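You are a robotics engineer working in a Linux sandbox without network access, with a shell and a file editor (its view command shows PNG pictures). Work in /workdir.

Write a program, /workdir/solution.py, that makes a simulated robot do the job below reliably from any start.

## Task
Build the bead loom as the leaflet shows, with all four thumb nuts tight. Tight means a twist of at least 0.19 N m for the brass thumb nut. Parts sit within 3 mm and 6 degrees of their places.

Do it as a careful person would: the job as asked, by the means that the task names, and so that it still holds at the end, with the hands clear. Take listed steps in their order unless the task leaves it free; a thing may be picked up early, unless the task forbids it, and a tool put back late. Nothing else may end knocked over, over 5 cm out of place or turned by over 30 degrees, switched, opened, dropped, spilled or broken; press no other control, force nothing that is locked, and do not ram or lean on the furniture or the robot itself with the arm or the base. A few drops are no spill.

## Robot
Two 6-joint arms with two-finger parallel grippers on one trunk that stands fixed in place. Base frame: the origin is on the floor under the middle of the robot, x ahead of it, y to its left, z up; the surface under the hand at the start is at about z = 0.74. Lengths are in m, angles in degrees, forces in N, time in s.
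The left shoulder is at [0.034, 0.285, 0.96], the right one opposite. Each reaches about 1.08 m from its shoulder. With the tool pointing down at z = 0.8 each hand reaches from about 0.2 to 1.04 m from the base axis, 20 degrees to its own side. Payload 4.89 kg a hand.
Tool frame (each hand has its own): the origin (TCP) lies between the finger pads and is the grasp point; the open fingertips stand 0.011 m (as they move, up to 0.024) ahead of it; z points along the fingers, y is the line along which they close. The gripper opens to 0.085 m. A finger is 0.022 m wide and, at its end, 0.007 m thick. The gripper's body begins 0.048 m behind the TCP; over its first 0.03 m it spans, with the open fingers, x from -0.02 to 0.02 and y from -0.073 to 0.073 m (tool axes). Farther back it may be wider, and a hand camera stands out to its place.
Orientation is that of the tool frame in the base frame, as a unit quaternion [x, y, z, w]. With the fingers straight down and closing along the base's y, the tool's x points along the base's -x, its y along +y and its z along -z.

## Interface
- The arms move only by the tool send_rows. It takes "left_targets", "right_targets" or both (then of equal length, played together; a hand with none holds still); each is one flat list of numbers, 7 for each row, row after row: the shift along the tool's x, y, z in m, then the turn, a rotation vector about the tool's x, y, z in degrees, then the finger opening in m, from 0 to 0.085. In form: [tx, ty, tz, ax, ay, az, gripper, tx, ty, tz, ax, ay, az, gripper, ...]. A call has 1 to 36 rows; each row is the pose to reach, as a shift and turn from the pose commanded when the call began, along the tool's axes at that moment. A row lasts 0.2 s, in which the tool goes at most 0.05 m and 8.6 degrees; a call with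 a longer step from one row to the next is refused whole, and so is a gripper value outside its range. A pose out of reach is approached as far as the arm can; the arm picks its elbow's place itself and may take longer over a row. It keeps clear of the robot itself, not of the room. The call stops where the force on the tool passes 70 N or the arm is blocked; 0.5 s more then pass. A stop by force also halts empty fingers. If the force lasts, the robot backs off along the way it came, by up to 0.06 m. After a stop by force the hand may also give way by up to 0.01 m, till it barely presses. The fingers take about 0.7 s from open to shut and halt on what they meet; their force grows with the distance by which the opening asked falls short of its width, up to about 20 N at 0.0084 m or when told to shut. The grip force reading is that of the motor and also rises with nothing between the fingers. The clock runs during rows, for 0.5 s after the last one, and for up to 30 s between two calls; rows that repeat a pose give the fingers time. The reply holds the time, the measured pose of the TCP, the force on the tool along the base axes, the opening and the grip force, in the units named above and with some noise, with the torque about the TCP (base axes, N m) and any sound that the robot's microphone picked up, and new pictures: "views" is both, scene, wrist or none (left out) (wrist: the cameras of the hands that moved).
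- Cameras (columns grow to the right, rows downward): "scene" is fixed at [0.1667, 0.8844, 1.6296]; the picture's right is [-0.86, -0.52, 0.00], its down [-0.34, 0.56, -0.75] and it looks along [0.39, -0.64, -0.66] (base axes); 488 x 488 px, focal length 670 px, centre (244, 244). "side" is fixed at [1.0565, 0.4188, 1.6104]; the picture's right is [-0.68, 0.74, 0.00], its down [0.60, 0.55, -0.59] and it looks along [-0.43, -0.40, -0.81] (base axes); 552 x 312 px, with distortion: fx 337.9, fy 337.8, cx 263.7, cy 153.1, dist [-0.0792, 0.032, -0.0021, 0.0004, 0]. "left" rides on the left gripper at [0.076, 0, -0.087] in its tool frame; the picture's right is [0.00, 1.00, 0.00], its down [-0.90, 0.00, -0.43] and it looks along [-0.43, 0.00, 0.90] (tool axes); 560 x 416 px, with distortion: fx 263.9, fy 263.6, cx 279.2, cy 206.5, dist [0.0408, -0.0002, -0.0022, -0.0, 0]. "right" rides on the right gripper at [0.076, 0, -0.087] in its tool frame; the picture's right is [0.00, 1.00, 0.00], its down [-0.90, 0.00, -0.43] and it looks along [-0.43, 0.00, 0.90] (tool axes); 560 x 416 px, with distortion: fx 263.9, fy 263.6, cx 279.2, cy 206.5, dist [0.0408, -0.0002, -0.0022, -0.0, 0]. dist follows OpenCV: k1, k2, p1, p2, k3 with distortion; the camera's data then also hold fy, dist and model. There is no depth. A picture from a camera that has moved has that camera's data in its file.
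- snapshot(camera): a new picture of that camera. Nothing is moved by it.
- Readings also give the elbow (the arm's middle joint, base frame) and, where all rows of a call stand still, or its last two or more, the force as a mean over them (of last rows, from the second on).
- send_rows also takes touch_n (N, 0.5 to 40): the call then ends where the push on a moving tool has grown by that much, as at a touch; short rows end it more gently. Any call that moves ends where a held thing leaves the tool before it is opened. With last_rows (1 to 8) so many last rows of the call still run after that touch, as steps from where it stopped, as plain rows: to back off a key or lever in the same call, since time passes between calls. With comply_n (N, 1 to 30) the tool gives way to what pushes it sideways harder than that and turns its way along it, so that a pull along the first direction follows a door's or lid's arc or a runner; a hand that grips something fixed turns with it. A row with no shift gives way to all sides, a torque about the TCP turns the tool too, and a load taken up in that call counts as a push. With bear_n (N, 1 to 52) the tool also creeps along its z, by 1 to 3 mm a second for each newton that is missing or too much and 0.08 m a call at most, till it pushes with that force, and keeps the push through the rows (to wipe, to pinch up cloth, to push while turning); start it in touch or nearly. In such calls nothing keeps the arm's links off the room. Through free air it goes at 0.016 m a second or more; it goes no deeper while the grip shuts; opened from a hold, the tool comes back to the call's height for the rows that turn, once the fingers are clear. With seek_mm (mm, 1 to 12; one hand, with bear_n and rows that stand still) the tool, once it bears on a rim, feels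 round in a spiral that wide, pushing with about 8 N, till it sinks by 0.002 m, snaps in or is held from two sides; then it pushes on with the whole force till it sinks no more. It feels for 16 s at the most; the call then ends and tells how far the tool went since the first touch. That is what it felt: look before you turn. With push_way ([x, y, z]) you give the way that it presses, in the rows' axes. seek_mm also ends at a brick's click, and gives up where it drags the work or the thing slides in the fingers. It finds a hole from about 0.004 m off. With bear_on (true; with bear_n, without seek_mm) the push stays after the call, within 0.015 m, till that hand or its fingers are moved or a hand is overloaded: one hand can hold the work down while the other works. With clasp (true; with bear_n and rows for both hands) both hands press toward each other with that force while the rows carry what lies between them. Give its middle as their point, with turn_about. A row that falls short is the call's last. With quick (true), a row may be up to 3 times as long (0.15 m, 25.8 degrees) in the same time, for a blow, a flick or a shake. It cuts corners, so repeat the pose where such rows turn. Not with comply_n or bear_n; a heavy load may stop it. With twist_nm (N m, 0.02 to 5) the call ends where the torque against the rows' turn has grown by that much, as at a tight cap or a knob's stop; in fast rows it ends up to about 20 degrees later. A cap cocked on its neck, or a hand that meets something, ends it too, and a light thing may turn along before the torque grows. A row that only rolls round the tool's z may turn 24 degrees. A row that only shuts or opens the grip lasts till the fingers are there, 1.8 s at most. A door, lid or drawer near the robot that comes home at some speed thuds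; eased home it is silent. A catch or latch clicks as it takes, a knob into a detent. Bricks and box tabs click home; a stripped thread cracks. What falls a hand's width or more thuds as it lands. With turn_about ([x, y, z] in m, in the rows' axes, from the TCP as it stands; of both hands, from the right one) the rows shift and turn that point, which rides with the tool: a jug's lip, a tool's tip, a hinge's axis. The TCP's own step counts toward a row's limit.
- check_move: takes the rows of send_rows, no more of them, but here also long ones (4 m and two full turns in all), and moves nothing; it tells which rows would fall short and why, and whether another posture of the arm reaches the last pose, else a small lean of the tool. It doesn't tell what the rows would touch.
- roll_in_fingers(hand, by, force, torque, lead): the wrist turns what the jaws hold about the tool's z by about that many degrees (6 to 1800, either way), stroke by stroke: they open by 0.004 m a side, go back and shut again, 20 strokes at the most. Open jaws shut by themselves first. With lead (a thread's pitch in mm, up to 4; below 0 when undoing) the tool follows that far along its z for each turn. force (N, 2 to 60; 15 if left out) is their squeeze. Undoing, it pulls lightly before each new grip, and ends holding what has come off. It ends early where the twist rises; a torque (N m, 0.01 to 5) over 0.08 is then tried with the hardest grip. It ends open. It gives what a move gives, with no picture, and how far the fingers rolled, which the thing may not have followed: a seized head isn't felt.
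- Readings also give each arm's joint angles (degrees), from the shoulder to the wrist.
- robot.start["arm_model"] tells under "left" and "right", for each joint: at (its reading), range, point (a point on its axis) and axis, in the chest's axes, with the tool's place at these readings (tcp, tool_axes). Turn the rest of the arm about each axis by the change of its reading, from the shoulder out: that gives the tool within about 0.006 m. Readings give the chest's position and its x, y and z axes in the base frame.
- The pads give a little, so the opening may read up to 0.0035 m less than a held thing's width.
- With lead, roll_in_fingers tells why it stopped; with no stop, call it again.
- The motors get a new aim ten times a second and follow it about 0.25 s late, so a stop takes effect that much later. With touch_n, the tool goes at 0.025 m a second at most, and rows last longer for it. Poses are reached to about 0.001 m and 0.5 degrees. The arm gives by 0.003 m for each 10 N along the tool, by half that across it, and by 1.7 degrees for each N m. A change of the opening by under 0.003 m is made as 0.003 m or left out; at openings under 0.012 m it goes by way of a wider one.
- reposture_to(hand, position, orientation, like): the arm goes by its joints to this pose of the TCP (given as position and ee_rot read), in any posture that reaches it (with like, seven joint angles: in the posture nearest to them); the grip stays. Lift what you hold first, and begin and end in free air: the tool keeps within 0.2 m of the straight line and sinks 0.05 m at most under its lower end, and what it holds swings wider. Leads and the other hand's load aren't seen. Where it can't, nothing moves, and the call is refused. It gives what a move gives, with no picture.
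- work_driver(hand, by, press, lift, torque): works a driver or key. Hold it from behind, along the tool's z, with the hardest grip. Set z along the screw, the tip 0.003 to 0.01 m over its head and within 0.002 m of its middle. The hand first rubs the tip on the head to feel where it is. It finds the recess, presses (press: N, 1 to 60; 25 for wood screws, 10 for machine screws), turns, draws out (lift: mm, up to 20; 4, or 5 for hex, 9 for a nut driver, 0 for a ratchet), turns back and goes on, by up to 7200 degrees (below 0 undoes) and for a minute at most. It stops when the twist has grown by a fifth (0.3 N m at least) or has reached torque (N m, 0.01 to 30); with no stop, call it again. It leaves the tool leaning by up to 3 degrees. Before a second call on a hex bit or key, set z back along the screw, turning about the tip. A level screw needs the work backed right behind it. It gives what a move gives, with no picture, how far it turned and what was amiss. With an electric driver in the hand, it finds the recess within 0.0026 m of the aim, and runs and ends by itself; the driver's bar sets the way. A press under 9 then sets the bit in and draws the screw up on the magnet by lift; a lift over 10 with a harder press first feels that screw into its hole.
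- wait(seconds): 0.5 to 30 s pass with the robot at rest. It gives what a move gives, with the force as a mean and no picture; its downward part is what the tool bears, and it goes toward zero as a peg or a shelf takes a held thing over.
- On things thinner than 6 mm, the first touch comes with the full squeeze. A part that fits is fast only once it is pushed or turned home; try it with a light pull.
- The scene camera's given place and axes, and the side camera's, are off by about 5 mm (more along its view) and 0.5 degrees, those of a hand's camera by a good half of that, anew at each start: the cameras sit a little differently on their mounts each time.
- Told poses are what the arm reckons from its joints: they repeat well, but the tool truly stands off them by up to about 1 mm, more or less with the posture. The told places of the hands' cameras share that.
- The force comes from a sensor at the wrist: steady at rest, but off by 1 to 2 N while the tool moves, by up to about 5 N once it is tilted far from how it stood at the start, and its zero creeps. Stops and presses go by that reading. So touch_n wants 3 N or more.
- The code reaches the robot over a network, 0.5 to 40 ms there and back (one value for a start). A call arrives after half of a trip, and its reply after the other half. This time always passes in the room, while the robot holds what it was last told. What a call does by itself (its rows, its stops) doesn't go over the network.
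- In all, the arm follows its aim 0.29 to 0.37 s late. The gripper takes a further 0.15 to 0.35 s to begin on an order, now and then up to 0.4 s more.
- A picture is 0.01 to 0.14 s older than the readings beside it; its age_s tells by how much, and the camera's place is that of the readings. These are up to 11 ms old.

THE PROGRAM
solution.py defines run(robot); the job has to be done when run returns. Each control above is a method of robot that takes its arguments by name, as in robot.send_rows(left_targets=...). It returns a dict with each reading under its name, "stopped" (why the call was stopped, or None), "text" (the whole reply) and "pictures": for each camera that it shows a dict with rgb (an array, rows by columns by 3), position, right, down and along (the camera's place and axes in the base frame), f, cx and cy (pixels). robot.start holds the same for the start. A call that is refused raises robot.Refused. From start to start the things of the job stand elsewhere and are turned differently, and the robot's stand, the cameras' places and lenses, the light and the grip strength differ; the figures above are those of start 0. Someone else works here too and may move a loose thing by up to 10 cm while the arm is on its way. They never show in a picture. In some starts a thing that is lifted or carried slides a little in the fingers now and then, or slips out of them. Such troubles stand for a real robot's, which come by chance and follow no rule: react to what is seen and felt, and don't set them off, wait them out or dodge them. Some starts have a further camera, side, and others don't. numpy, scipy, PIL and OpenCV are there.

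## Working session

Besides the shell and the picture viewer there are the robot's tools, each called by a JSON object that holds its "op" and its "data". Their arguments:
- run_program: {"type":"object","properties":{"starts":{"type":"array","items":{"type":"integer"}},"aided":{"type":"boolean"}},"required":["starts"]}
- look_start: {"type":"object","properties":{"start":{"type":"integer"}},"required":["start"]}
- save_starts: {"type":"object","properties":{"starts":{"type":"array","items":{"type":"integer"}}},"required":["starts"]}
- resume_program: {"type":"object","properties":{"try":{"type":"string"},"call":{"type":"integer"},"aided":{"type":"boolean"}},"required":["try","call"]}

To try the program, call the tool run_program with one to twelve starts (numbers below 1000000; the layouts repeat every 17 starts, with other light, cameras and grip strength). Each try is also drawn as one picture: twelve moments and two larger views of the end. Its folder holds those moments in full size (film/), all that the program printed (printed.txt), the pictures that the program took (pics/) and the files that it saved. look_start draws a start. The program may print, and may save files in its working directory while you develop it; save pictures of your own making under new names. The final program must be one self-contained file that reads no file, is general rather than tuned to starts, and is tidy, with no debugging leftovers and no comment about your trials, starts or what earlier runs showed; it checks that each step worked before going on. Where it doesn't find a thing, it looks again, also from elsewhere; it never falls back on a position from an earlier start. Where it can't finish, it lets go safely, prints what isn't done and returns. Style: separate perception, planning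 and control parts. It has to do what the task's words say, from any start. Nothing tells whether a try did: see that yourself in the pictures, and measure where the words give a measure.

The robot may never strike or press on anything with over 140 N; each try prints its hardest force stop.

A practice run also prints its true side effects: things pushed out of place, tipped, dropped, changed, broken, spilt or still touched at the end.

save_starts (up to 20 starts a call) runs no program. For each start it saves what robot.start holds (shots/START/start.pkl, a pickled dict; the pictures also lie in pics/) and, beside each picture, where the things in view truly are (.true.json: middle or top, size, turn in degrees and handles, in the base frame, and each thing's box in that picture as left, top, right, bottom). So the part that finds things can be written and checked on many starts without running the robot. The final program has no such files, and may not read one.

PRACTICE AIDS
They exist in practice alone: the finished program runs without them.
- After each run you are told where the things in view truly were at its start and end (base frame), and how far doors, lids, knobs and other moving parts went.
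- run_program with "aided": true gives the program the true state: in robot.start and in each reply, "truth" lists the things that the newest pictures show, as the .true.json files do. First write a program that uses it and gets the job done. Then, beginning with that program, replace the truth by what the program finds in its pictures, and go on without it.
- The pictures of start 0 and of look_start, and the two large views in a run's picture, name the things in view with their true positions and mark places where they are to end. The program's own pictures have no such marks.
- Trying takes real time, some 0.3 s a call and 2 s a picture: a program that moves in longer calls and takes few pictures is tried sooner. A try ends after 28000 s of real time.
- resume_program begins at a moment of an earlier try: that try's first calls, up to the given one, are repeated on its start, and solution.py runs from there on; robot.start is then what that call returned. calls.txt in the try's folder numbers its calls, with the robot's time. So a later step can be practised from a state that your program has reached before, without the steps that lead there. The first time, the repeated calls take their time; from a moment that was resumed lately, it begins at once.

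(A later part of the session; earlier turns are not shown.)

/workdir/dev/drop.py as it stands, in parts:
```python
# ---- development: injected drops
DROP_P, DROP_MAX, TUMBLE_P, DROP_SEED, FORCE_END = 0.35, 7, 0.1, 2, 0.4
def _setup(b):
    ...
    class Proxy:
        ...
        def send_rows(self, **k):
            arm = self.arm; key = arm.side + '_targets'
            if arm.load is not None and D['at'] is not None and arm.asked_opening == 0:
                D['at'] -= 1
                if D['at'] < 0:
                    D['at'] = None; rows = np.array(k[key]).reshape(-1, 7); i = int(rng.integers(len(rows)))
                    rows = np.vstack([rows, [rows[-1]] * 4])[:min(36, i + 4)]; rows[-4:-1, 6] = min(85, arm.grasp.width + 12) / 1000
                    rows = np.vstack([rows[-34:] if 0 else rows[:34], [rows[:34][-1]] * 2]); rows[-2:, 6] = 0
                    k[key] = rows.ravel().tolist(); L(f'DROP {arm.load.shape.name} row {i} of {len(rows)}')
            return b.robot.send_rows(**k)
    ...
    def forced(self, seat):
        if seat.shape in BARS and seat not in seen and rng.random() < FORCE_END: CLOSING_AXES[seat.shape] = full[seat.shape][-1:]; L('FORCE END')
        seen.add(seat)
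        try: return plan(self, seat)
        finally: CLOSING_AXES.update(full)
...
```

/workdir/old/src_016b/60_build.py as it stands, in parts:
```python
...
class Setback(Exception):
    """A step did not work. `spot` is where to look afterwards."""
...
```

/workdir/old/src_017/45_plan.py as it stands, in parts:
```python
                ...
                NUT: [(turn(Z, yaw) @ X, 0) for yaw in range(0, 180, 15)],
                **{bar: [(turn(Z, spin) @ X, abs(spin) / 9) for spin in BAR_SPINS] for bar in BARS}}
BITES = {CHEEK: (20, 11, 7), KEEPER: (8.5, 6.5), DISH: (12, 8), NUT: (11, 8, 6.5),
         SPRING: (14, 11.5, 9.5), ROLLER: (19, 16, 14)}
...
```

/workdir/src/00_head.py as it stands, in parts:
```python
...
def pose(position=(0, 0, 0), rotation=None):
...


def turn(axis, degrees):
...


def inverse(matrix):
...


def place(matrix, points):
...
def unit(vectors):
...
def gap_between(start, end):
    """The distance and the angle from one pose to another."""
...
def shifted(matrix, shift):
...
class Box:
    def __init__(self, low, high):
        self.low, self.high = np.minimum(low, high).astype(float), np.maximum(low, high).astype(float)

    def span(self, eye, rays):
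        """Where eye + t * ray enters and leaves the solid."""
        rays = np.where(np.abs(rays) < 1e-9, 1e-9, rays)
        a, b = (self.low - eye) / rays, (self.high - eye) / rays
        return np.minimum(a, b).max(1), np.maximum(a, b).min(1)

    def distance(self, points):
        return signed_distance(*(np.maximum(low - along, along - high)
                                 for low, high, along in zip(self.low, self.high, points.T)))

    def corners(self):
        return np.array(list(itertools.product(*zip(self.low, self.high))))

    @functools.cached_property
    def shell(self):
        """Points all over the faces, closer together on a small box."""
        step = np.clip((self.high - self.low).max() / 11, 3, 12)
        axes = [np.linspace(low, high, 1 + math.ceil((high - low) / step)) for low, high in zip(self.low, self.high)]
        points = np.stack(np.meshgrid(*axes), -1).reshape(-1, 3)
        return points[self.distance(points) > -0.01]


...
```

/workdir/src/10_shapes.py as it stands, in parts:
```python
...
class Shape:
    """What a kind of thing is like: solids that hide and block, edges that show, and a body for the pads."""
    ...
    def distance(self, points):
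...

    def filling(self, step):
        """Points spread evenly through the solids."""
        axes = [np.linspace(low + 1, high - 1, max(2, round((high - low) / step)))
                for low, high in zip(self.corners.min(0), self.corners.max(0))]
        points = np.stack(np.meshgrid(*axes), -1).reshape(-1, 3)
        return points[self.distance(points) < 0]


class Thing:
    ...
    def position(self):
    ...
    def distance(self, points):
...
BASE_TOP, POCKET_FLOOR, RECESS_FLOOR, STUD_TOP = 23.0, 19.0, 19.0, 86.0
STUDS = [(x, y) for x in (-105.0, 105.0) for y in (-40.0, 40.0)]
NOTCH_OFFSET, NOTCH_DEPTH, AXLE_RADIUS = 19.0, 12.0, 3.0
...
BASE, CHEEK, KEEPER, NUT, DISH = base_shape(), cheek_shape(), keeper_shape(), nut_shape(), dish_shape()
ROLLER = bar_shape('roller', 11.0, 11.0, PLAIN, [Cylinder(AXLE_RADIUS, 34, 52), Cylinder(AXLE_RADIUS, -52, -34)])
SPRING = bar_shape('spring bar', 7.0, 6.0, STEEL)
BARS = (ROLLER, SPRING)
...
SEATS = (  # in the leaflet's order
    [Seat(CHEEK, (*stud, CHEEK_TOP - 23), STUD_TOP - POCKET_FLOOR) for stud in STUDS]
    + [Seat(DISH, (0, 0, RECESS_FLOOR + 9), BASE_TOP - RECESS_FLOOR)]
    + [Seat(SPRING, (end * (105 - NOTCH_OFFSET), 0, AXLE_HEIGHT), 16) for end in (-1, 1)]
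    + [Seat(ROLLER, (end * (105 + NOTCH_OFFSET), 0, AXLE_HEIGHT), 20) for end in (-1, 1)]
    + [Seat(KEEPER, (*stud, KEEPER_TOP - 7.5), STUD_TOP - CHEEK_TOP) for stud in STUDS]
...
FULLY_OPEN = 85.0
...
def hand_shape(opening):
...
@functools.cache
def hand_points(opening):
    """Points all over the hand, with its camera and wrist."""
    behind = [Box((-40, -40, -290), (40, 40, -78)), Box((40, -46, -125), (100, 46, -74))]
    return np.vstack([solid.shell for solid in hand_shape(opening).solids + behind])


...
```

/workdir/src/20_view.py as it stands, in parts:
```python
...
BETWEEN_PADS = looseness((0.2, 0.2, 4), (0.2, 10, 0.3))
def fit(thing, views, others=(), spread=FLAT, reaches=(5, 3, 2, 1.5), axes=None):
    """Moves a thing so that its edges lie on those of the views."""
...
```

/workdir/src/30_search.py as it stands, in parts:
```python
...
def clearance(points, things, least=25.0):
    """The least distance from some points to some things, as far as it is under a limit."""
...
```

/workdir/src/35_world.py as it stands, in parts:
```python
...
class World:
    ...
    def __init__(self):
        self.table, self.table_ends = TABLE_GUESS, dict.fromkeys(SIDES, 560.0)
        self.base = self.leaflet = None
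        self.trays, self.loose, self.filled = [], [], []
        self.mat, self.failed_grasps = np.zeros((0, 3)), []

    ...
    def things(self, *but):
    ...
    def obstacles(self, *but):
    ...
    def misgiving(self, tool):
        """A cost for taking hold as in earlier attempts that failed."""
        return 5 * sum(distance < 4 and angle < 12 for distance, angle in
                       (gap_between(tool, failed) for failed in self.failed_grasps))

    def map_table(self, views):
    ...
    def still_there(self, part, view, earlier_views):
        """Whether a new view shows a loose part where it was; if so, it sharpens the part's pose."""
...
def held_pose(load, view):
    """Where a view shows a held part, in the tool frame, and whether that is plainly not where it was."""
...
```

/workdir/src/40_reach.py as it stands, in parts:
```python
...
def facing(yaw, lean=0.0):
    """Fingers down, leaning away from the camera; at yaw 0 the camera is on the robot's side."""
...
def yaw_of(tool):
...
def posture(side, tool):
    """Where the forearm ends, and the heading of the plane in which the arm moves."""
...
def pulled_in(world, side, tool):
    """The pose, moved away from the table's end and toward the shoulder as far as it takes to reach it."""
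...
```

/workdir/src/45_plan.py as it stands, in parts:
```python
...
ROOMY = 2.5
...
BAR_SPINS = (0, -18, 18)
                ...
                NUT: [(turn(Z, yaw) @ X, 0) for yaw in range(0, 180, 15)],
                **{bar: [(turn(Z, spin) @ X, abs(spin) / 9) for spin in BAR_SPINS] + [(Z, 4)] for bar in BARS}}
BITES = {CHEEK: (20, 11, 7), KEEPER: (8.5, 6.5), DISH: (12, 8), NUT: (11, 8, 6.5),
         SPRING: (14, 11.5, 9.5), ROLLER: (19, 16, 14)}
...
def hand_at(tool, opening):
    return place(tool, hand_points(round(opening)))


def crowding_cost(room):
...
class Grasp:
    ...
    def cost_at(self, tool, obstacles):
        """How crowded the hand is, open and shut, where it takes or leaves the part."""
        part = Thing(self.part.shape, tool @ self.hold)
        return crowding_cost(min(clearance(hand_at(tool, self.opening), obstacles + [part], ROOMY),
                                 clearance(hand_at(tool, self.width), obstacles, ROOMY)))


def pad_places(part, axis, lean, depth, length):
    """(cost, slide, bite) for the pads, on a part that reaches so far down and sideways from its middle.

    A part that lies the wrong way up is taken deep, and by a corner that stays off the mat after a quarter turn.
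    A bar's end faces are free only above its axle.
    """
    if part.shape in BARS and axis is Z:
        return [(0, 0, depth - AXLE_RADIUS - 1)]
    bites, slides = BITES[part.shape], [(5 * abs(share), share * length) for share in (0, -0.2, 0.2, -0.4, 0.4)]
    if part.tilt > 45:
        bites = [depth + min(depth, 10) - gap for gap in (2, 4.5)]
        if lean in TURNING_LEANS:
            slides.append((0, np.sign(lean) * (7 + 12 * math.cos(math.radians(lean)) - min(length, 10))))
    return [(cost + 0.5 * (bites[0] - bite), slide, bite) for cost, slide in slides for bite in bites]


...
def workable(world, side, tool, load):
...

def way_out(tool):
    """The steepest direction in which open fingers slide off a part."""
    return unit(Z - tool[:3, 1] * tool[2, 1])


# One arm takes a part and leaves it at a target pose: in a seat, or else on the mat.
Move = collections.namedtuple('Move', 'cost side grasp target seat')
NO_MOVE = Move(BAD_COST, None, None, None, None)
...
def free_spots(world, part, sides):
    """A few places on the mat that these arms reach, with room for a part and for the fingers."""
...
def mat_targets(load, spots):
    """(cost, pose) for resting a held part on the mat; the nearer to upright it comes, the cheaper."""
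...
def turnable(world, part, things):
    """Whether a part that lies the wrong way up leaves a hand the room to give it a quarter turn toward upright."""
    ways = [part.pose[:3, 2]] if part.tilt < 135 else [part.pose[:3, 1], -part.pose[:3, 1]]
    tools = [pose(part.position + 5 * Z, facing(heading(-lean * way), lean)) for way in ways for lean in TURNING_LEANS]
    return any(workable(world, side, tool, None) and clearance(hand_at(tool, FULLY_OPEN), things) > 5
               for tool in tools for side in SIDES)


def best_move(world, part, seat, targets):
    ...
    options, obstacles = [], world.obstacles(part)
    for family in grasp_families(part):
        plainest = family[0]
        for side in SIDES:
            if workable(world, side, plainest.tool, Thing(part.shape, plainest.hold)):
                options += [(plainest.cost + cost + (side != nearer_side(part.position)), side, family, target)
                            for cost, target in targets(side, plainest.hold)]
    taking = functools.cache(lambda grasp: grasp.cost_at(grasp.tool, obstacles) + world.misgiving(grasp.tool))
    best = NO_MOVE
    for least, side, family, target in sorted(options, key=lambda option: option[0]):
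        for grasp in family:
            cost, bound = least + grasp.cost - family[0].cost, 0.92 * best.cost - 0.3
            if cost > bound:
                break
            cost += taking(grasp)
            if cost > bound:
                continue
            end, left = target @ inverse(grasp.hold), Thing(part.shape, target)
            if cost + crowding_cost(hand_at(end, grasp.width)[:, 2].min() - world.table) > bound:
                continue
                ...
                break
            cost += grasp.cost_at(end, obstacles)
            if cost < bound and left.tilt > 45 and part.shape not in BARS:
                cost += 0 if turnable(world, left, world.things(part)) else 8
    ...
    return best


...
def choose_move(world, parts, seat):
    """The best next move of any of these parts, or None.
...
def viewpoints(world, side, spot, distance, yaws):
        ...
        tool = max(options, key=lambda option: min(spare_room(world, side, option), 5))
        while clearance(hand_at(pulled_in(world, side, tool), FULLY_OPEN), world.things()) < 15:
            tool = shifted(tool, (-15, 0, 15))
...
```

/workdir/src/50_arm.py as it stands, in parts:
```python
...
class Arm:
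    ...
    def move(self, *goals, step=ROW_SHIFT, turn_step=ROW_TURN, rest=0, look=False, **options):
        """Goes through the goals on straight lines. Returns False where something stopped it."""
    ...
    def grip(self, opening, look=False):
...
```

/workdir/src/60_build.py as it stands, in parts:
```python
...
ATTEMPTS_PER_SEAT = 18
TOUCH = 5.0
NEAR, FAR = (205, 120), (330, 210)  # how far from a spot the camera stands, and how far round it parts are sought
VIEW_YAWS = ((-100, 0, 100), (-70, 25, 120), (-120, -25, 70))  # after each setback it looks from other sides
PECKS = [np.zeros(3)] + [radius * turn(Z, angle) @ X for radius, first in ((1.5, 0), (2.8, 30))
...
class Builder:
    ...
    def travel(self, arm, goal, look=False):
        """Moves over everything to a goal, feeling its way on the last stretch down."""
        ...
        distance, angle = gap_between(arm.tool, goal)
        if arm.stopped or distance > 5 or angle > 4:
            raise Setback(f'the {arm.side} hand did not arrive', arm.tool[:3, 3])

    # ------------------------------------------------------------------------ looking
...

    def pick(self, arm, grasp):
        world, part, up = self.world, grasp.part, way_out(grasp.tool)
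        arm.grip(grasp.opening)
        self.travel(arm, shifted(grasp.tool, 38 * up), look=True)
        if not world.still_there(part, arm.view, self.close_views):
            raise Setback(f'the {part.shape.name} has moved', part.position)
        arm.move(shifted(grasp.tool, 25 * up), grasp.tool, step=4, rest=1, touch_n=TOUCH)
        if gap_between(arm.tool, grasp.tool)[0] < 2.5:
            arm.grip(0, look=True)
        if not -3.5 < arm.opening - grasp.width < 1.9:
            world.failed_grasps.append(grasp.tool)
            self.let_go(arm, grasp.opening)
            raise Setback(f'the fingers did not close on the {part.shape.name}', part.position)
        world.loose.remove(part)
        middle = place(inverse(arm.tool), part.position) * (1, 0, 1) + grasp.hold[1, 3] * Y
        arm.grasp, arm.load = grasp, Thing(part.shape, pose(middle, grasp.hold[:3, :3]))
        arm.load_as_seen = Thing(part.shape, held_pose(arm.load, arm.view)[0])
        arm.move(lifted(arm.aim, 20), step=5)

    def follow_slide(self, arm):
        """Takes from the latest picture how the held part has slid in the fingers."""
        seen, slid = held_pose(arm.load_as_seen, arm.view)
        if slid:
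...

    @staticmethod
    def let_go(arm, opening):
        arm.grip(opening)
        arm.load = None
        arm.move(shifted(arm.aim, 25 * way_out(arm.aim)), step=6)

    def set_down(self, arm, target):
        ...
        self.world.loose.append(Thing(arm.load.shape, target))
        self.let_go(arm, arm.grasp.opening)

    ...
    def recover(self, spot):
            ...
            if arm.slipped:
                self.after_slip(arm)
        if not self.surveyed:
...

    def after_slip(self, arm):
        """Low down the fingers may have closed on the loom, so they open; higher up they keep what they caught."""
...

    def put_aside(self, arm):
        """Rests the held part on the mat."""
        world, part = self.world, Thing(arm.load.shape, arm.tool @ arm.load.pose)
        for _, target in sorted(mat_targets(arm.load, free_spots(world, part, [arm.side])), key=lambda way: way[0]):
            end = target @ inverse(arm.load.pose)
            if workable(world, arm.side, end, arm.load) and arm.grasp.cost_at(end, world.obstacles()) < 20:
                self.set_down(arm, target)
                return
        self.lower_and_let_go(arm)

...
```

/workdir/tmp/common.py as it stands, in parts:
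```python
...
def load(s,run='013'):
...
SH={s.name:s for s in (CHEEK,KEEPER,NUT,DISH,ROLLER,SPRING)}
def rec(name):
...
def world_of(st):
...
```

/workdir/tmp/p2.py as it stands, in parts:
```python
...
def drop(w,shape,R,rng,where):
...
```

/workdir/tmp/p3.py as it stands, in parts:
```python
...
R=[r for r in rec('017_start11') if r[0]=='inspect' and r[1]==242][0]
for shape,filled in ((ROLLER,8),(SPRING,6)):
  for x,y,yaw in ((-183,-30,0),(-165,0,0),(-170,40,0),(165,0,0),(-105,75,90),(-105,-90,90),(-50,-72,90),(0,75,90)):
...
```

```bash
cd /workdir && sed -n '120,126p' runs/018_start7/calls.txt | cut -c1-300; ls runs/018_start7/pics | sed -n '85,100p' | tr '\n' ' '; cat > tmp/q1.py <<'EOF'
exec(open('/workdir/tmp/common.py').read())
for tag,n,V,T,k in rec('018_start7'):
    if tag=='hover' and n==116: w=world_of(k['state']); break
print(w.base.pose, [ (t.position) for t in w.trays], [(p.shape.name,p.position) for p in w.loose if p.position[1]>-50], len(w.filled))
for lean in (60,-60):
    tool=pose((581.6,60.1,794.1),facing(0,lean)); print(lean, posture('left',tool), [(t.shape.name,round(clearance(hand_at(tool,64),[t],60),1)) for t in w.things() if clearance(hand_at(tool,64),[t],60)<60])
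S=pickle.load(open('shots/7/start.pkl','rb')); print(S['arm_model']['left'])
EOF
OMP_NUM_THREADS=1 python tmp/q1.py
```

```text
120 421.5 s send_rows
121 425.7 s send_rows
122 427.2 s send_rows
123 431.2 s send_rows
124 432.8 s send_rows
125 436.9 s send_rows
126 438.5 s send_rows
104_left.json 104_left.png 108_right.json 108_right.png 110_right.json 110_right.png 111_right.json 111_right.png 112_right.json 112_right.png 114_right.json 114_right.png 115_right.json 115_right.png 119_left.json 119_left.png [[ -0.2   -0.98   0.   756.24]
 [  0.98  -0.2    0.   -59.63]
 [  0.     0.     1.   738.86]
 [  0.     0.     0.     1.  ]] [array([728.01, 240.09, 738.85]), array([ 701.47, -371.58,  738.76])] [('keeper', array([755.87, 286.38, 752.33])), ('keeper', array([813.89, 284.51, 752.34])), ('keeper', array([639.83, 290.08, 752.33])), ('keeper', array([697.77, 288.28, 752.32])), ('cheek', array([630.45, 115.02, 753.36]))] 3
60 (array([396.89, 203.42, 832.65]), -32.736723954855165) [('tray', np.float64(46.2)), ('cheek', np.float64(25.3))]
-60 (array([ 780.34,  203.29, 1000.74]), -16.743379924881367) [('loom base', np.float64(2.2)), ('tray', np.float64(42.1)), ('cheek', np.float64(28.0)), ('cheek', np.float64(41.6))]
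{'at': [5.16, 15.14, 0.0, 90.44, 105.6, 89.98, 5.17], 'range': [[-170.0, 170.0], [-95.0, 112.0], [0.0, 0.0], [2.0, 164.0], [-66.0, 273.0], [-170.0, 170.0], [-175.0, 175.0]], 'point': [[0.06, 0.42, 0.0], [0.0476, 0.2826, 0.0], [0.0476, 0.2826, 0.0], [0.1699, 0.403, 0.4102], [0.546, 0.3691, 0.3049], [0.5346, 0.2426, 0.3049], [0.6342, 0.2336, 0.205]], 'axis': [[0.0, 0.0, -1.0], [0.0899, 0.996, 0.0], [0.0, 0.0, 0.0], [0.0899, 0.996, 0.0], [-0.0899, -0.996, 0.0], [0.996, -0.0899, 0.0002], [-0.0002, 0.0003, 1.0]], 'slides': [False, False, False, False, False, False, False], 'tcp': [0.6342, 0.2335, 0.0629], 'tool_axes': [[-1.0, -0.0002, -0.0002], [-0.0002, 1.0, -0.0003], [0.0002, -0.0003, -1.0]]}
```

```bash
cd /workdir && python - <<'EOF'
def sub(f,a,b,n=1):
    s=open(f).read(); assert s.count(a)>=1,(f,a); open(f,'w').write(s.replace(a,b) if n==0 else s.replace(a,b,n))
f='src/10_shapes.py'
sub(f,'''def hand_points(opening):
    """Points all over the hand, with its camera and wrist."""
    behind = [Box((-40, -40, -290), (40, 40, -78)), Box((40, -46, -125), (100, 46, -74))]
    return np.vstack([solid.shell for solid in hand_shape(opening).solids + behind])
''','''def whole_hand(opening):
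    """The hand with its wrist and camera."""
    behind = [Box((-40, -40, -290), (40, 40, -78)), Box((40, -46, -125), (100, 46, -74))]
    return Shape('hand', hand_shape(opening).solids + behind)
''')
sub(f,'''    def filling(self, step):''','''    @functools.cached_property
    def shell(self):
        return np.vstack([solid.shell for solid in self.solids])

    def filling(self, step):''')
f='src/45_plan.py'
sub(f,"for spin in BAR_SPINS] + [(Z, 4)] for bar in BARS}}","for spin in BAR_SPINS] for bar in BARS}}\nCLOSING_AXES[ROLLER].append((Z, 4))")
sub(f,'''    return place(tool, hand_points(round(opening)))
''','''    return place(tool, whole_hand(round(opening)).shell)


def hand_room(tool, opening, things, least=25.0):
    """The hand's clearance. The studs are thin enough to pass between its points, so their tips are tested too."""
    least = clearance(hand_at(tool, opening), things, least)
    for base in (thing for thing in things if thing.shape is BASE):
        tips = place(base.pose, [(*stud, STUD_TOP - 3) for stud in STUDS])
        least = clearance(tips, [Thing(whole_hand(round(opening)), tool)], least + 3) - 3
    return least


def way_out(tool):
    """The steepest direction in which open fingers slide off a part."""
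    return unit(Z - tool[:3, 1] * tool[2, 1])
''')
sub(f,'''def way_out(tool):
    """The steepest direction in which open fingers slide off a part."""
    return unit(Z - tool[:3, 1] * tool[2, 1])


# One arm''','''# One arm''')
sub(f,'''        return crowding_cost(min(clearance(hand_at(tool, self.opening), obstacles + [part], ROOMY),
                                 clearance(hand_at(tool, self.width), obstacles, ROOMY)))
''','''        return crowding_cost(min(hand_room(tool, self.opening, obstacles + [part], ROOMY),
                                 clearance(hand_at(tool, self.width), obstacles, ROOMY)))

    def way_back(self, obstacles):
        """(cost, shift): how the hand draws the part back before it rises, where a bar is in the way above them."""
        rim = place(self.part.pose, self.part.shape.shell[np.hypot(*self.part.shape.shell[:, :2].T) > 5])

        def cost(shifts, things):
            return crowding_cost(min(clearance(np.vstack([rim + shift for shift in shifts]), things, 0) + 4.5,
                                     *(hand_room(shifted(self.tool, shift), self.opening, things) for shift in shifts)))

        rises = [height * way_out(self.tool) for height in (12, 24, 36, 48)]
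        bars = [thing for thing in obstacles if thing.shape in BARS and thing.position[2] > self.part.position[2] + 15]
        ways = [(cost(rises, bars) if bars else 0, np.zeros(3))]
        if ways[0][0] > 1 and self.lean:
            back = -32 * self.tool[:3, 2]
            ways.append((1 + cost([back / 3, 2 * back / 3, back] + [back + rise for rise in rises], obstacles), back))
        return min(ways, key=lambda way: way[0])
''')
sub(f,'''    A bar's end faces are free only above its axle.
    """
    if part.shape in BARS and axis is Z:
        return [(0, 0, depth - AXLE_RADIUS - 1)]
    bites, slides = BITES[part.shape], [(5 * abs(share), share * length) for share in (0, -0.2, 0.2, -0.4, 0.4)]
''','''    A roller's end faces are free only above its axle.
    """
    if part.shape is ROLLER and axis is Z:
        return [(0, 0, depth - AXLE_RADIUS - 1)]
    shares = (0, -0.2, 0.2, -0.4, 0.4) + ((-0.6, 0.6) if part.shape in BARS else ())
    bites, slides = BITES[part.shape], [(5 * abs(share), share * length) for share in shares]
''')
sub(f,"clearance(hand_at(tool, FULLY_OPEN), things) > 5","hand_room(tool, FULLY_OPEN, things) > 5")
sub(f,"while clearance(hand_at(pulled_in(world, side, tool), FULLY_OPEN), world.things()) < 15:","while hand_room(pulled_in(world, side, tool), FULLY_OPEN, world.things()) < 15:")
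sub(f,'''    best = NO_MOVE
    for least,''','''    leaving, best = functools.cache(lambda grasp: grasp.way_back(obstacles)[0]), NO_MOVE
    for least,''')
sub(f,'''            cost += grasp.cost_at(end, obstacles)
''','''            cost += grasp.cost_at(end, obstacles) + world.misgiving(end)
            cost += leaving(grasp) if cost < bound else 0
''')
f='src/35_world.py'
sub(f,'''        """A cost for taking hold as in earlier attempts that failed."""
        return 5 * sum(distance < 4 and angle < 12 for distance, angle in
                       (gap_between(tool, failed) for failed in self.failed_grasps))
''','''        """A cost for bringing the hand down where that has failed before."""
        return 5 * sum(np.linalg.norm((tool - failed)[:2, 3]) < 4 and gap_between(tool, failed)[1] < 12
                       for failed in self.failures)
''')
sub(f,"self.failed_grasps","self.failures")
f='src/60_build.py'
sub(f,'''        if arm.stopped or distance > 5 or angle > 4:
''','''        if arm.stopped or distance > 5 or angle > 4:
            self.world.failures.append(goal)
''')
s=open(f).read(); i=s.index("    def pick(self"); j=s.index("    def follow_slide")
s=s[:i]+'''    def pick(self, arm, grasp):
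        world, part, up = self.world, grasp.part, way_out(grasp.tool)
        back = grasp.way_back(world.obstacles(part))[1]
        arm.grip(grasp.opening)
        self.travel(arm, shifted(grasp.tool, back + 38 * up), look=True)
        if not world.still_there(part, arm.view, self.close_views):
            raise Setback(f'the {part.shape.name} has moved', part.position)
        arm.move(*(shifted(grasp.tool, shift) for shift in (back + 25 * up, back, 0 * up)),
                 step=4, rest=1, touch_n=TOUCH)
        if gap_between(arm.tool, grasp.tool)[0] < 2.5:
            arm.grip(grasp.width - SQUEEZE if grasp.width > 30 else 0, look=True)
        if not -3.5 < arm.opening - grasp.width < 1.9:
            world.failures.append(grasp.tool)
            self.let_go(arm, grasp.opening, back)
            raise Setback(f'the fingers did not close on the {part.shape.name}', part.position)
        world.loose.remove(part)
        middle = place(inverse(arm.tool), part.position) * (1, 0, 1) + grasp.hold[1, 3] * Y
        arm.grasp, arm.load = grasp, Thing(part.shape, pose(middle, grasp.hold[:3, :3]))
        arm.load_as_seen = Thing(part.shape, held_pose(arm.load, arm.view)[0])
        arm.move(shifted(arm.aim, back), shifted(arm.aim, back + 20 * Z), step=5)

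'''+s[j:]
i=s.index("    def after_slip"); j=s.index("    def put_aside"); s=s[:i]+s[j:]
open(f,'w').write(s)
sub(f,"                self.after_slip(arm)","                self.let_go(arm, arm.grasp.opening)")
sub(f,'''    def let_go(arm, opening):
        arm.grip(opening)
        arm.load = None
        arm.move(shifted(arm.aim, 25 * way_out(arm.aim)), step=6)
''','''    def let_go(arm, opening, back=0 * Z):
        arm.grip(opening)
        arm.load = None
        arm.move(shifted(arm.aim, back), shifted(arm.aim, back + 25 * way_out(arm.aim)), step=6)
''')
sub(f,"TOUCH = 5.0\n","TOUCH = 5.0\nSQUEEZE = 14.0  # closing by this much gives the full force, and keeps empty fingertips from swinging far forward\n")
sub(f,'''        for _, target in sorted(mat_targets(arm.load, free_spots(world, part, [arm.side])), key=lambda way: way[0]):
            end = target @ inverse(arm.load.pose)
            if workable(world, arm.side, end, arm.load) and arm.grasp.cost_at(end, world.obstacles()) < 20:
''','''        for _, target in sorted(mat_targets(arm.load, free_spots(world, part, [arm.side])), key=lambda way: way[0]):
            end = target @ inverse(arm.load.pose)
            if workable(world, arm.side, end, arm.load) and not world.misgiving(end) \\
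                    and arm.grasp.cost_at(end, world.obstacles()) < 20:
''')
sub('dev/drop.py',"and arm.asked_opening == 0:","and arm.asked_opening < arm.grasp.width - 5:")
sub('dev/drop.py',"rows[-2:, 6] = 0","rows[-2:, 6] = arm.asked_opening / 1000")
sub('dev/drop.py',"if seat.shape in BARS and seat not in seen","if seat.shape is ROLLER and seat not in seen")
sub('dev/drop.py',"0.35, 7, 0.1, 2, 0.4","0.35, 7, 0.1, 3, 0.0")
sub('tmp/p3.py',"for shape,filled in ((ROLLER,8),(SPRING,6)):","for shape,filled in ((SPRING,6),):")
EOF
grep -n "hand_points\|failed_grasps" src/*.py dev/log.py dev/drop.py; awk 'length>120{print FILENAME": "FNR}' src/*.py; cat > tmp/p4.py <<'EOF'
# parts fallen inside the loom
exec(open('/workdir/tmp/common.py').read())
for tag,n,V,T,k in rec('018_start13'):
    if tag=='inspect' and n==547: break
def show(w,p,seat,label):
    t=time.time(); m=choose_move(w,[p],seat)
    print(label,None if m is None else f'{m.side} cost {m.cost+30:.1f} open {m.grasp.opening:.0f} w {m.grasp.width:.0f} lean {m.grasp.lean} yaw {yaw_of(m.grasp.tool):.0f} back {m.grasp.way_back(w.obstacles(p))[0]:.1f} {np.linalg.norm(m.grasp.way_back(w.obstacles(p))[1]):.0f} tilt->{Thing(p.shape,m.target).tilt:.0f} seat {m.seat is not None}',f'{time.time()-t:.1f}s')
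w=world_of(k['after']); p=[q for q in w.loose if q.shape is NUT and q.tilt>170][0]; print(place(inverse(w.base.pose),p.position)); show(w,p,SEATS[15],'real')
for shape,z,poses in ((NUT,30,[(x,y,0,r) for x,y in ((50,0),(65,18),(75,0),(85,0),(105,0),(140,0),(55,45)) for r in (0,180)]),(KEEPER,30.5,[(x,y,a,r) for x,y,a in ((55,0,90),(75,0,0),(100,10,0)) for r in (0,180)])):
  for x,y,yaw,roll in poses:
    w=world_of(k['after']); w.loose=[]; w.filled=SEATS[:15 if shape is NUT else 11]
    p=Thing(shape,w.base.pose@pose((x,y,z),turn(Z,yaw)@turn(X,roll))); w.loose=[p]; show(w,p,SEATS[len(w.filled)],f'{shape.name} {x} {y} {yaw} {roll}:')
EOF
export OMP_NUM_THREADS=1; python tmp/p3.py & python tmp/p4.py; wait
```

```text
spring bar -183 -30 0 cost 22.1 w 64 open 78 lean 0 seat False 1.3s
spring bar -165 0 0 None 6.0s
spring bar -170 40 0 cost 15.1 w 14 open 22 lean 0 seat False 2.1s
spring bar 165 0 0 None 4.8s
spring bar -105 75 90 None 11.5s
spring bar -105 -90 90 cost 25.1 w 14 open 18 lean 0 seat True 9.1s
spring bar -50 -72 90 None 12.5s
spring bar 0 75 90 None 11.1s
[71.81 12.56 30.  ]
real right cost 57.4 open 28 w 24 lean -60 yaw -63 back 22.1 32 tilt->90 seat False 4.3s
nut 50 0 0 0: left cost 2.1 open 38 w 24 lean 0 yaw 87 back 0.0 0 tilt->0 seat True 2.1s
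nut 50 0 0 180: right cost 64.4 open 38 w 24 lean 0 yaw 87 back 0.0 0 tilt->180 seat False 6.0s
nut 65 18 0 0: left cost 8.5 open 32 w 24 lean 0 yaw -78 back 0.6 0 tilt->0 seat True 3.9s
nut 65 18 0 180: right cost 50.3 open 38 w 24 lean 30 yaw 102 back 1.0 32 tilt->90 seat False 3.1s
nut 75 0 0 0: right cost 23.7 open 32 w 24 lean 30 yaw 87 back 1.3 32 tilt->0 seat False 26.0s
nut 75 0 0 180: right cost 52.6 open 28 w 24 lean 30 yaw 87 back 1.0 32 tilt->90 seat False 2.9s
nut 85 0 0 0: right cost 38.5 open 28 w 24 lean -60 yaw -93 back 5.2 32 tilt->0 seat False 35.3s
nut 85 0 0 180: right cost 57.4 open 32 w 24 lean -60 yaw -93 back 2.9 32 tilt->90 seat False 4.3s
nut 105 0 0 0: None 28.5s
nut 105 0 0 180: None 13.2s
nut 140 0 0 0: left cost 21.1 open 32 w 24 lean 30 yaw -93 back 1.0 32 tilt->0 seat False 22.0s
nut 140 0 0 180: left cost 51.2 open 32 w 24 lean 30 yaw -93 back 1.0 32 tilt->90 seat False 2.7s
nut 55 45 0 0: left cost 1.0 open 38 w 24 lean 0 yaw 72 back 0.0 0 tilt->0 seat True 1.6s
nut 55 45 0 180: left cost 50.4 open 32 w 24 lean 30 yaw 42 back 0.0 0 tilt->90 seat False 2.6s
keeper 55 0 90 0: left cost 2.4 open 78 w 64 lean 0 yaw 87 back 0.0 0 tilt->0 seat True 0.1s
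keeper 55 0 90 180: right cost 63.9 open 78 w 64 lean 0 yaw 87 back 0.0 0 tilt->180 seat False 0.7s
keeper 75 0 0 0: left cost 21.7 open 28 w 14 lean 0 yaw 87 back 14.8 0 tilt->0 seat True 5.4s
keeper 75 0 0 180: right cost 76.5 open 18 w 14 lean 15 yaw 87 back 14.8 0 tilt->180 seat False 2.3s
keeper 100 10 0 0: left cost 76.0 open 78 w 64 lean 15 yaw -3 back 72.0 0 tilt->0 seat True 9.6s
keeper 100 10 0 180: None 2.0s
```

```bash
cd /workdir && python - <<'EOF'
def sub(f,a,b,n=1):
    s=open(f).read(); assert s.count(a)>=1,(f,a); open(f,'w').write(s.replace(a,b) if n==0 else s.replace(a,b,n))
f='src/45_plan.py'
s=open(f).read(); i=s.index("    def way_back"); j=s.index("def pad_places")
s=s[:i]+'''    def cost_along(self, shifts, obstacles):
        """How crowded the open hand is as it moves by these shifts, or how much the part would catch."""
        shell = self.part.shape.shell
        outside = place(self.part.pose, shell[np.hypot(*shell[:, :2].T) > 5])
        room = clearance(np.vstack([outside + shift for shift in shifts]), obstacles, 0) + ROOMY + 1
        for shift in shifts[1::2]:
            room = hand_room(shifted(self.tool, shift), self.opening, obstacles, min(room, ROOMY))
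        return crowding_cost(room)

    def way_back(self, obstacles):
        """(cost, shift): how hand and part draw back before they rise, where a bar is in the way above them."""
        bars = [bar for bar in obstacles if bar.shape in BARS and bar.position[2] > self.part.position[2] + 15]
        rises = np.arange(6, 49, 6)[:, None] * way_out(self.tool)
        ways = [(self.cost_along(rises, bars) if bars else 0, 0 * Z)]
        if ways[0][0] > 1:
            nearest = min(bars, key=lambda bar: bar.distance([self.part.position])[0])
            level = unit(self.tool[:3, 0] * (1, 1, 0))
            outward = level * np.sign(level @ (self.tool[:3, 3] - nearest.position))
            for back in [45 * outward + 2 * Z] + [-32 * self.tool[:3, 2]] * (self.lean != 0):
                shifts = np.vstack([np.linspace(back / 6, back, 6), back + rises])
                ways.append((1 + self.cost_along(shifts, obstacles), back))
        return min(ways, key=lambda way: way[0])


'''+s[j:]
open(f,'w').write(s)
sub(f,"for spin in BAR_SPINS] for bar in BARS}}\nCLOSING_AXES[ROLLER].append((Z, 4))","for spin in BAR_SPINS] + [(Z, ends)]\n                   for bar, ends in ((ROLLER, 4), (SPRING, 30))}}")
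sub(f,"A roller's end faces","A bar's end faces"); sub(f,"if part.shape is ROLLER and axis is Z:","if part.shape in BARS and axis is Z:")
EOF
awk 'length>120{print FILENAME": "FNR}' src/*.py; export OMP_NUM_THREADS=1; cat > tmp/q2.py <<'EOF'
exec(open('/workdir/tmp/common.py').read())
for tag,n,V,T,k in rec('018_start8'):
    if tag=='held' and n in (133,174):
        view=V[0]; load=Thing(SH[k['load'][0]],k['load'][1]); out=[]
        for x, z, pitch in itertools.product((0, -3, 3), (0, 4, 9), (0, -10, 10)):
            part = Thing(load.shape, view.tool @ pose((x, 0, z), turn(Y, pitch)) @ load.pose)
            m=fit(part, [view], (), BETWEEN_PADS, (6, 3, 2, 1.5), view.tool[:3, :3]); out.append((round(m.evidence,1),round(m.share,2),(x,z,pitch),(inverse(view.tool)@part.pose)[:3,3]-load.position))
        print(n); [print('  ',o) for o in sorted(out,key=lambda o:-o[0])[:7]]
EOF
python tmp/q2.py & python tmp/p4.py; wait
```

```text
133
   (np.float64(30.2), np.float64(0.6), (3, 0, 0), array([ 2.65, -0.9 ,  3.04]))
   (np.float64(28.5), np.float64(0.59), (0, 4, 0), array([ 0.11, -0.01,  7.48]))
   (np.float64(28.3), np.float64(0.59), (0, 9, 0), array([ 0.11, -0.01,  7.5 ]))
   (np.float64(25.7), np.float64(0.56), (3, 4, 0), array([ 2.64, -0.78,  3.59]))
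   (np.float64(22.6), np.float64(0.54), (3, 9, 10), array([ 5.85,  0.1 , 10.62]))
   (np.float64(16.6), np.float64(0.48), (-3, 9, 0), array([-2.71,  0.02,  8.35]))
   (np.float64(13.2), np.float64(0.46), (3, 4, -10), array([-0.21, -0.37,  5.33]))
174
   (np.float64(41.3), np.float64(0.7), (-3, 4, 0), array([-2.88,  1.  ,  4.85]))
   (np.float64(33.7), np.float64(0.65), (-3, 9, -10), array([-6.55,  0.05,  9.6 ]))
   (np.float64(27.2), np.float64(0.57), (0, 0, 0), array([-0.36,  0.33,  1.12]))
   (np.float64(24.4), np.float64(0.55), (-3, 9, 0), array([-3.32,  0.39,  7.39]))
   (np.float64(19.1), np.float64(0.51), (0, 4, 0), array([-0.4 ,  0.77,  3.13]))
   (np.float64(17.4), np.float64(0.51), (-3, 4, -10), array([-6.71,  0.25,  8.19]))
   (np.float64(16.9), np.float64(0.5), (3, 9, 0), array([2.88, 0.07, 9.39]))
[71.81 12.56 30.  ]
real right cost 57.4 open 28 w 24 lean -60 yaw -63 back 22.1 32 tilt->90 seat False 3.5s
nut 50 0 0 0: left cost 2.1 open 38 w 24 lean 0 yaw 87 back 0.0 0 tilt->0 seat True 1.7s
nut 50 0 0 180: right cost 64.4 open 38 w 24 lean 0 yaw 87 back 0.0 0 tilt->180 seat False 4.7s
nut 65 18 0 0: left cost 8.5 open 32 w 24 lean 0 yaw -78 back 0.6 0 tilt->0 seat True 3.1s
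nut 65 18 0 180: right cost 50.3 open 38 w 24 lean 30 yaw 102 back 1.0 32 tilt->90 seat False 2.4s
nut 75 0 0 0: right cost 23.7 open 32 w 24 lean 30 yaw 87 back 1.3 32 tilt->0 seat False 19.2s
nut 75 0 0 180: right cost 52.6 open 28 w 24 lean 30 yaw 87 back 1.0 32 tilt->90 seat False 2.2s
nut 85 0 0 0: right cost 38.5 open 28 w 24 lean -60 yaw -93 back 5.2 32 tilt->0 seat False 30.4s
nut 85 0 0 180: right cost 57.4 open 32 w 24 lean -60 yaw -93 back 2.9 32 tilt->90 seat False 3.2s
nut 105 0 0 0: None 22.1s
nut 105 0 0 180: None 10.9s
nut 140 0 0 0: left cost 21.1 open 32 w 24 lean 30 yaw -93 back 1.0 45 tilt->0 seat False 16.5s
nut 140 0 0 180: left cost 51.2 open 32 w 24 lean 30 yaw -93 back 1.0 45 tilt->90 seat False 2.1s
nut 55 45 0 0: left cost 1.0 open 38 w 24 lean 0 yaw 72 back 0.0 0 tilt->0 seat True 1.4s
nut 55 45 0 180: left cost 50.4 open 32 w 24 lean 30 yaw 42 back 0.0 0 tilt->90 seat False 2.2s
keeper 55 0 90 0: left cost 2.4 open 78 w 64 lean 0 yaw 87 back 0.0 0 tilt->0 seat True 0.1s
keeper 55 0 90 180: right cost 63.9 open 78 w 64 lean 0 yaw 87 back 0.0 0 tilt->180 seat False 0.6s
keeper 75 0 0 0: left cost 25.2 open 28 w 14 lean 0 yaw 87 back 18.4 45 tilt->0 seat True 6.4s
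keeper 75 0 0 180: None 6.1s
keeper 100 10 0 0: left cost 76.0 open 78 w 64 lean 15 yaw -3 back 57.6 45 tilt->0 seat True 9.8s
keeper 100 10 0 180: None 1.6s
```

```bash
cd /workdir && wc -l src/*.py && ls runs | tail -15
```

```text
   152 src/00_head.py
   290 src/10_shapes.py
   332 src/20_view.py
   272 src/30_search.py
   141 src/35_world.py
    85 src/40_reach.py
   307 src/45_plan.py
    99 src/50_arm.py
   394 src/60_build.py
  2072 total
017_start4
017_start6
017_start7
017_start8
017_start9
018_start0
018_start11
018_start12
018_start13
018_start14
018_start16
018_start4
018_start5
018_start7
018_start8
```

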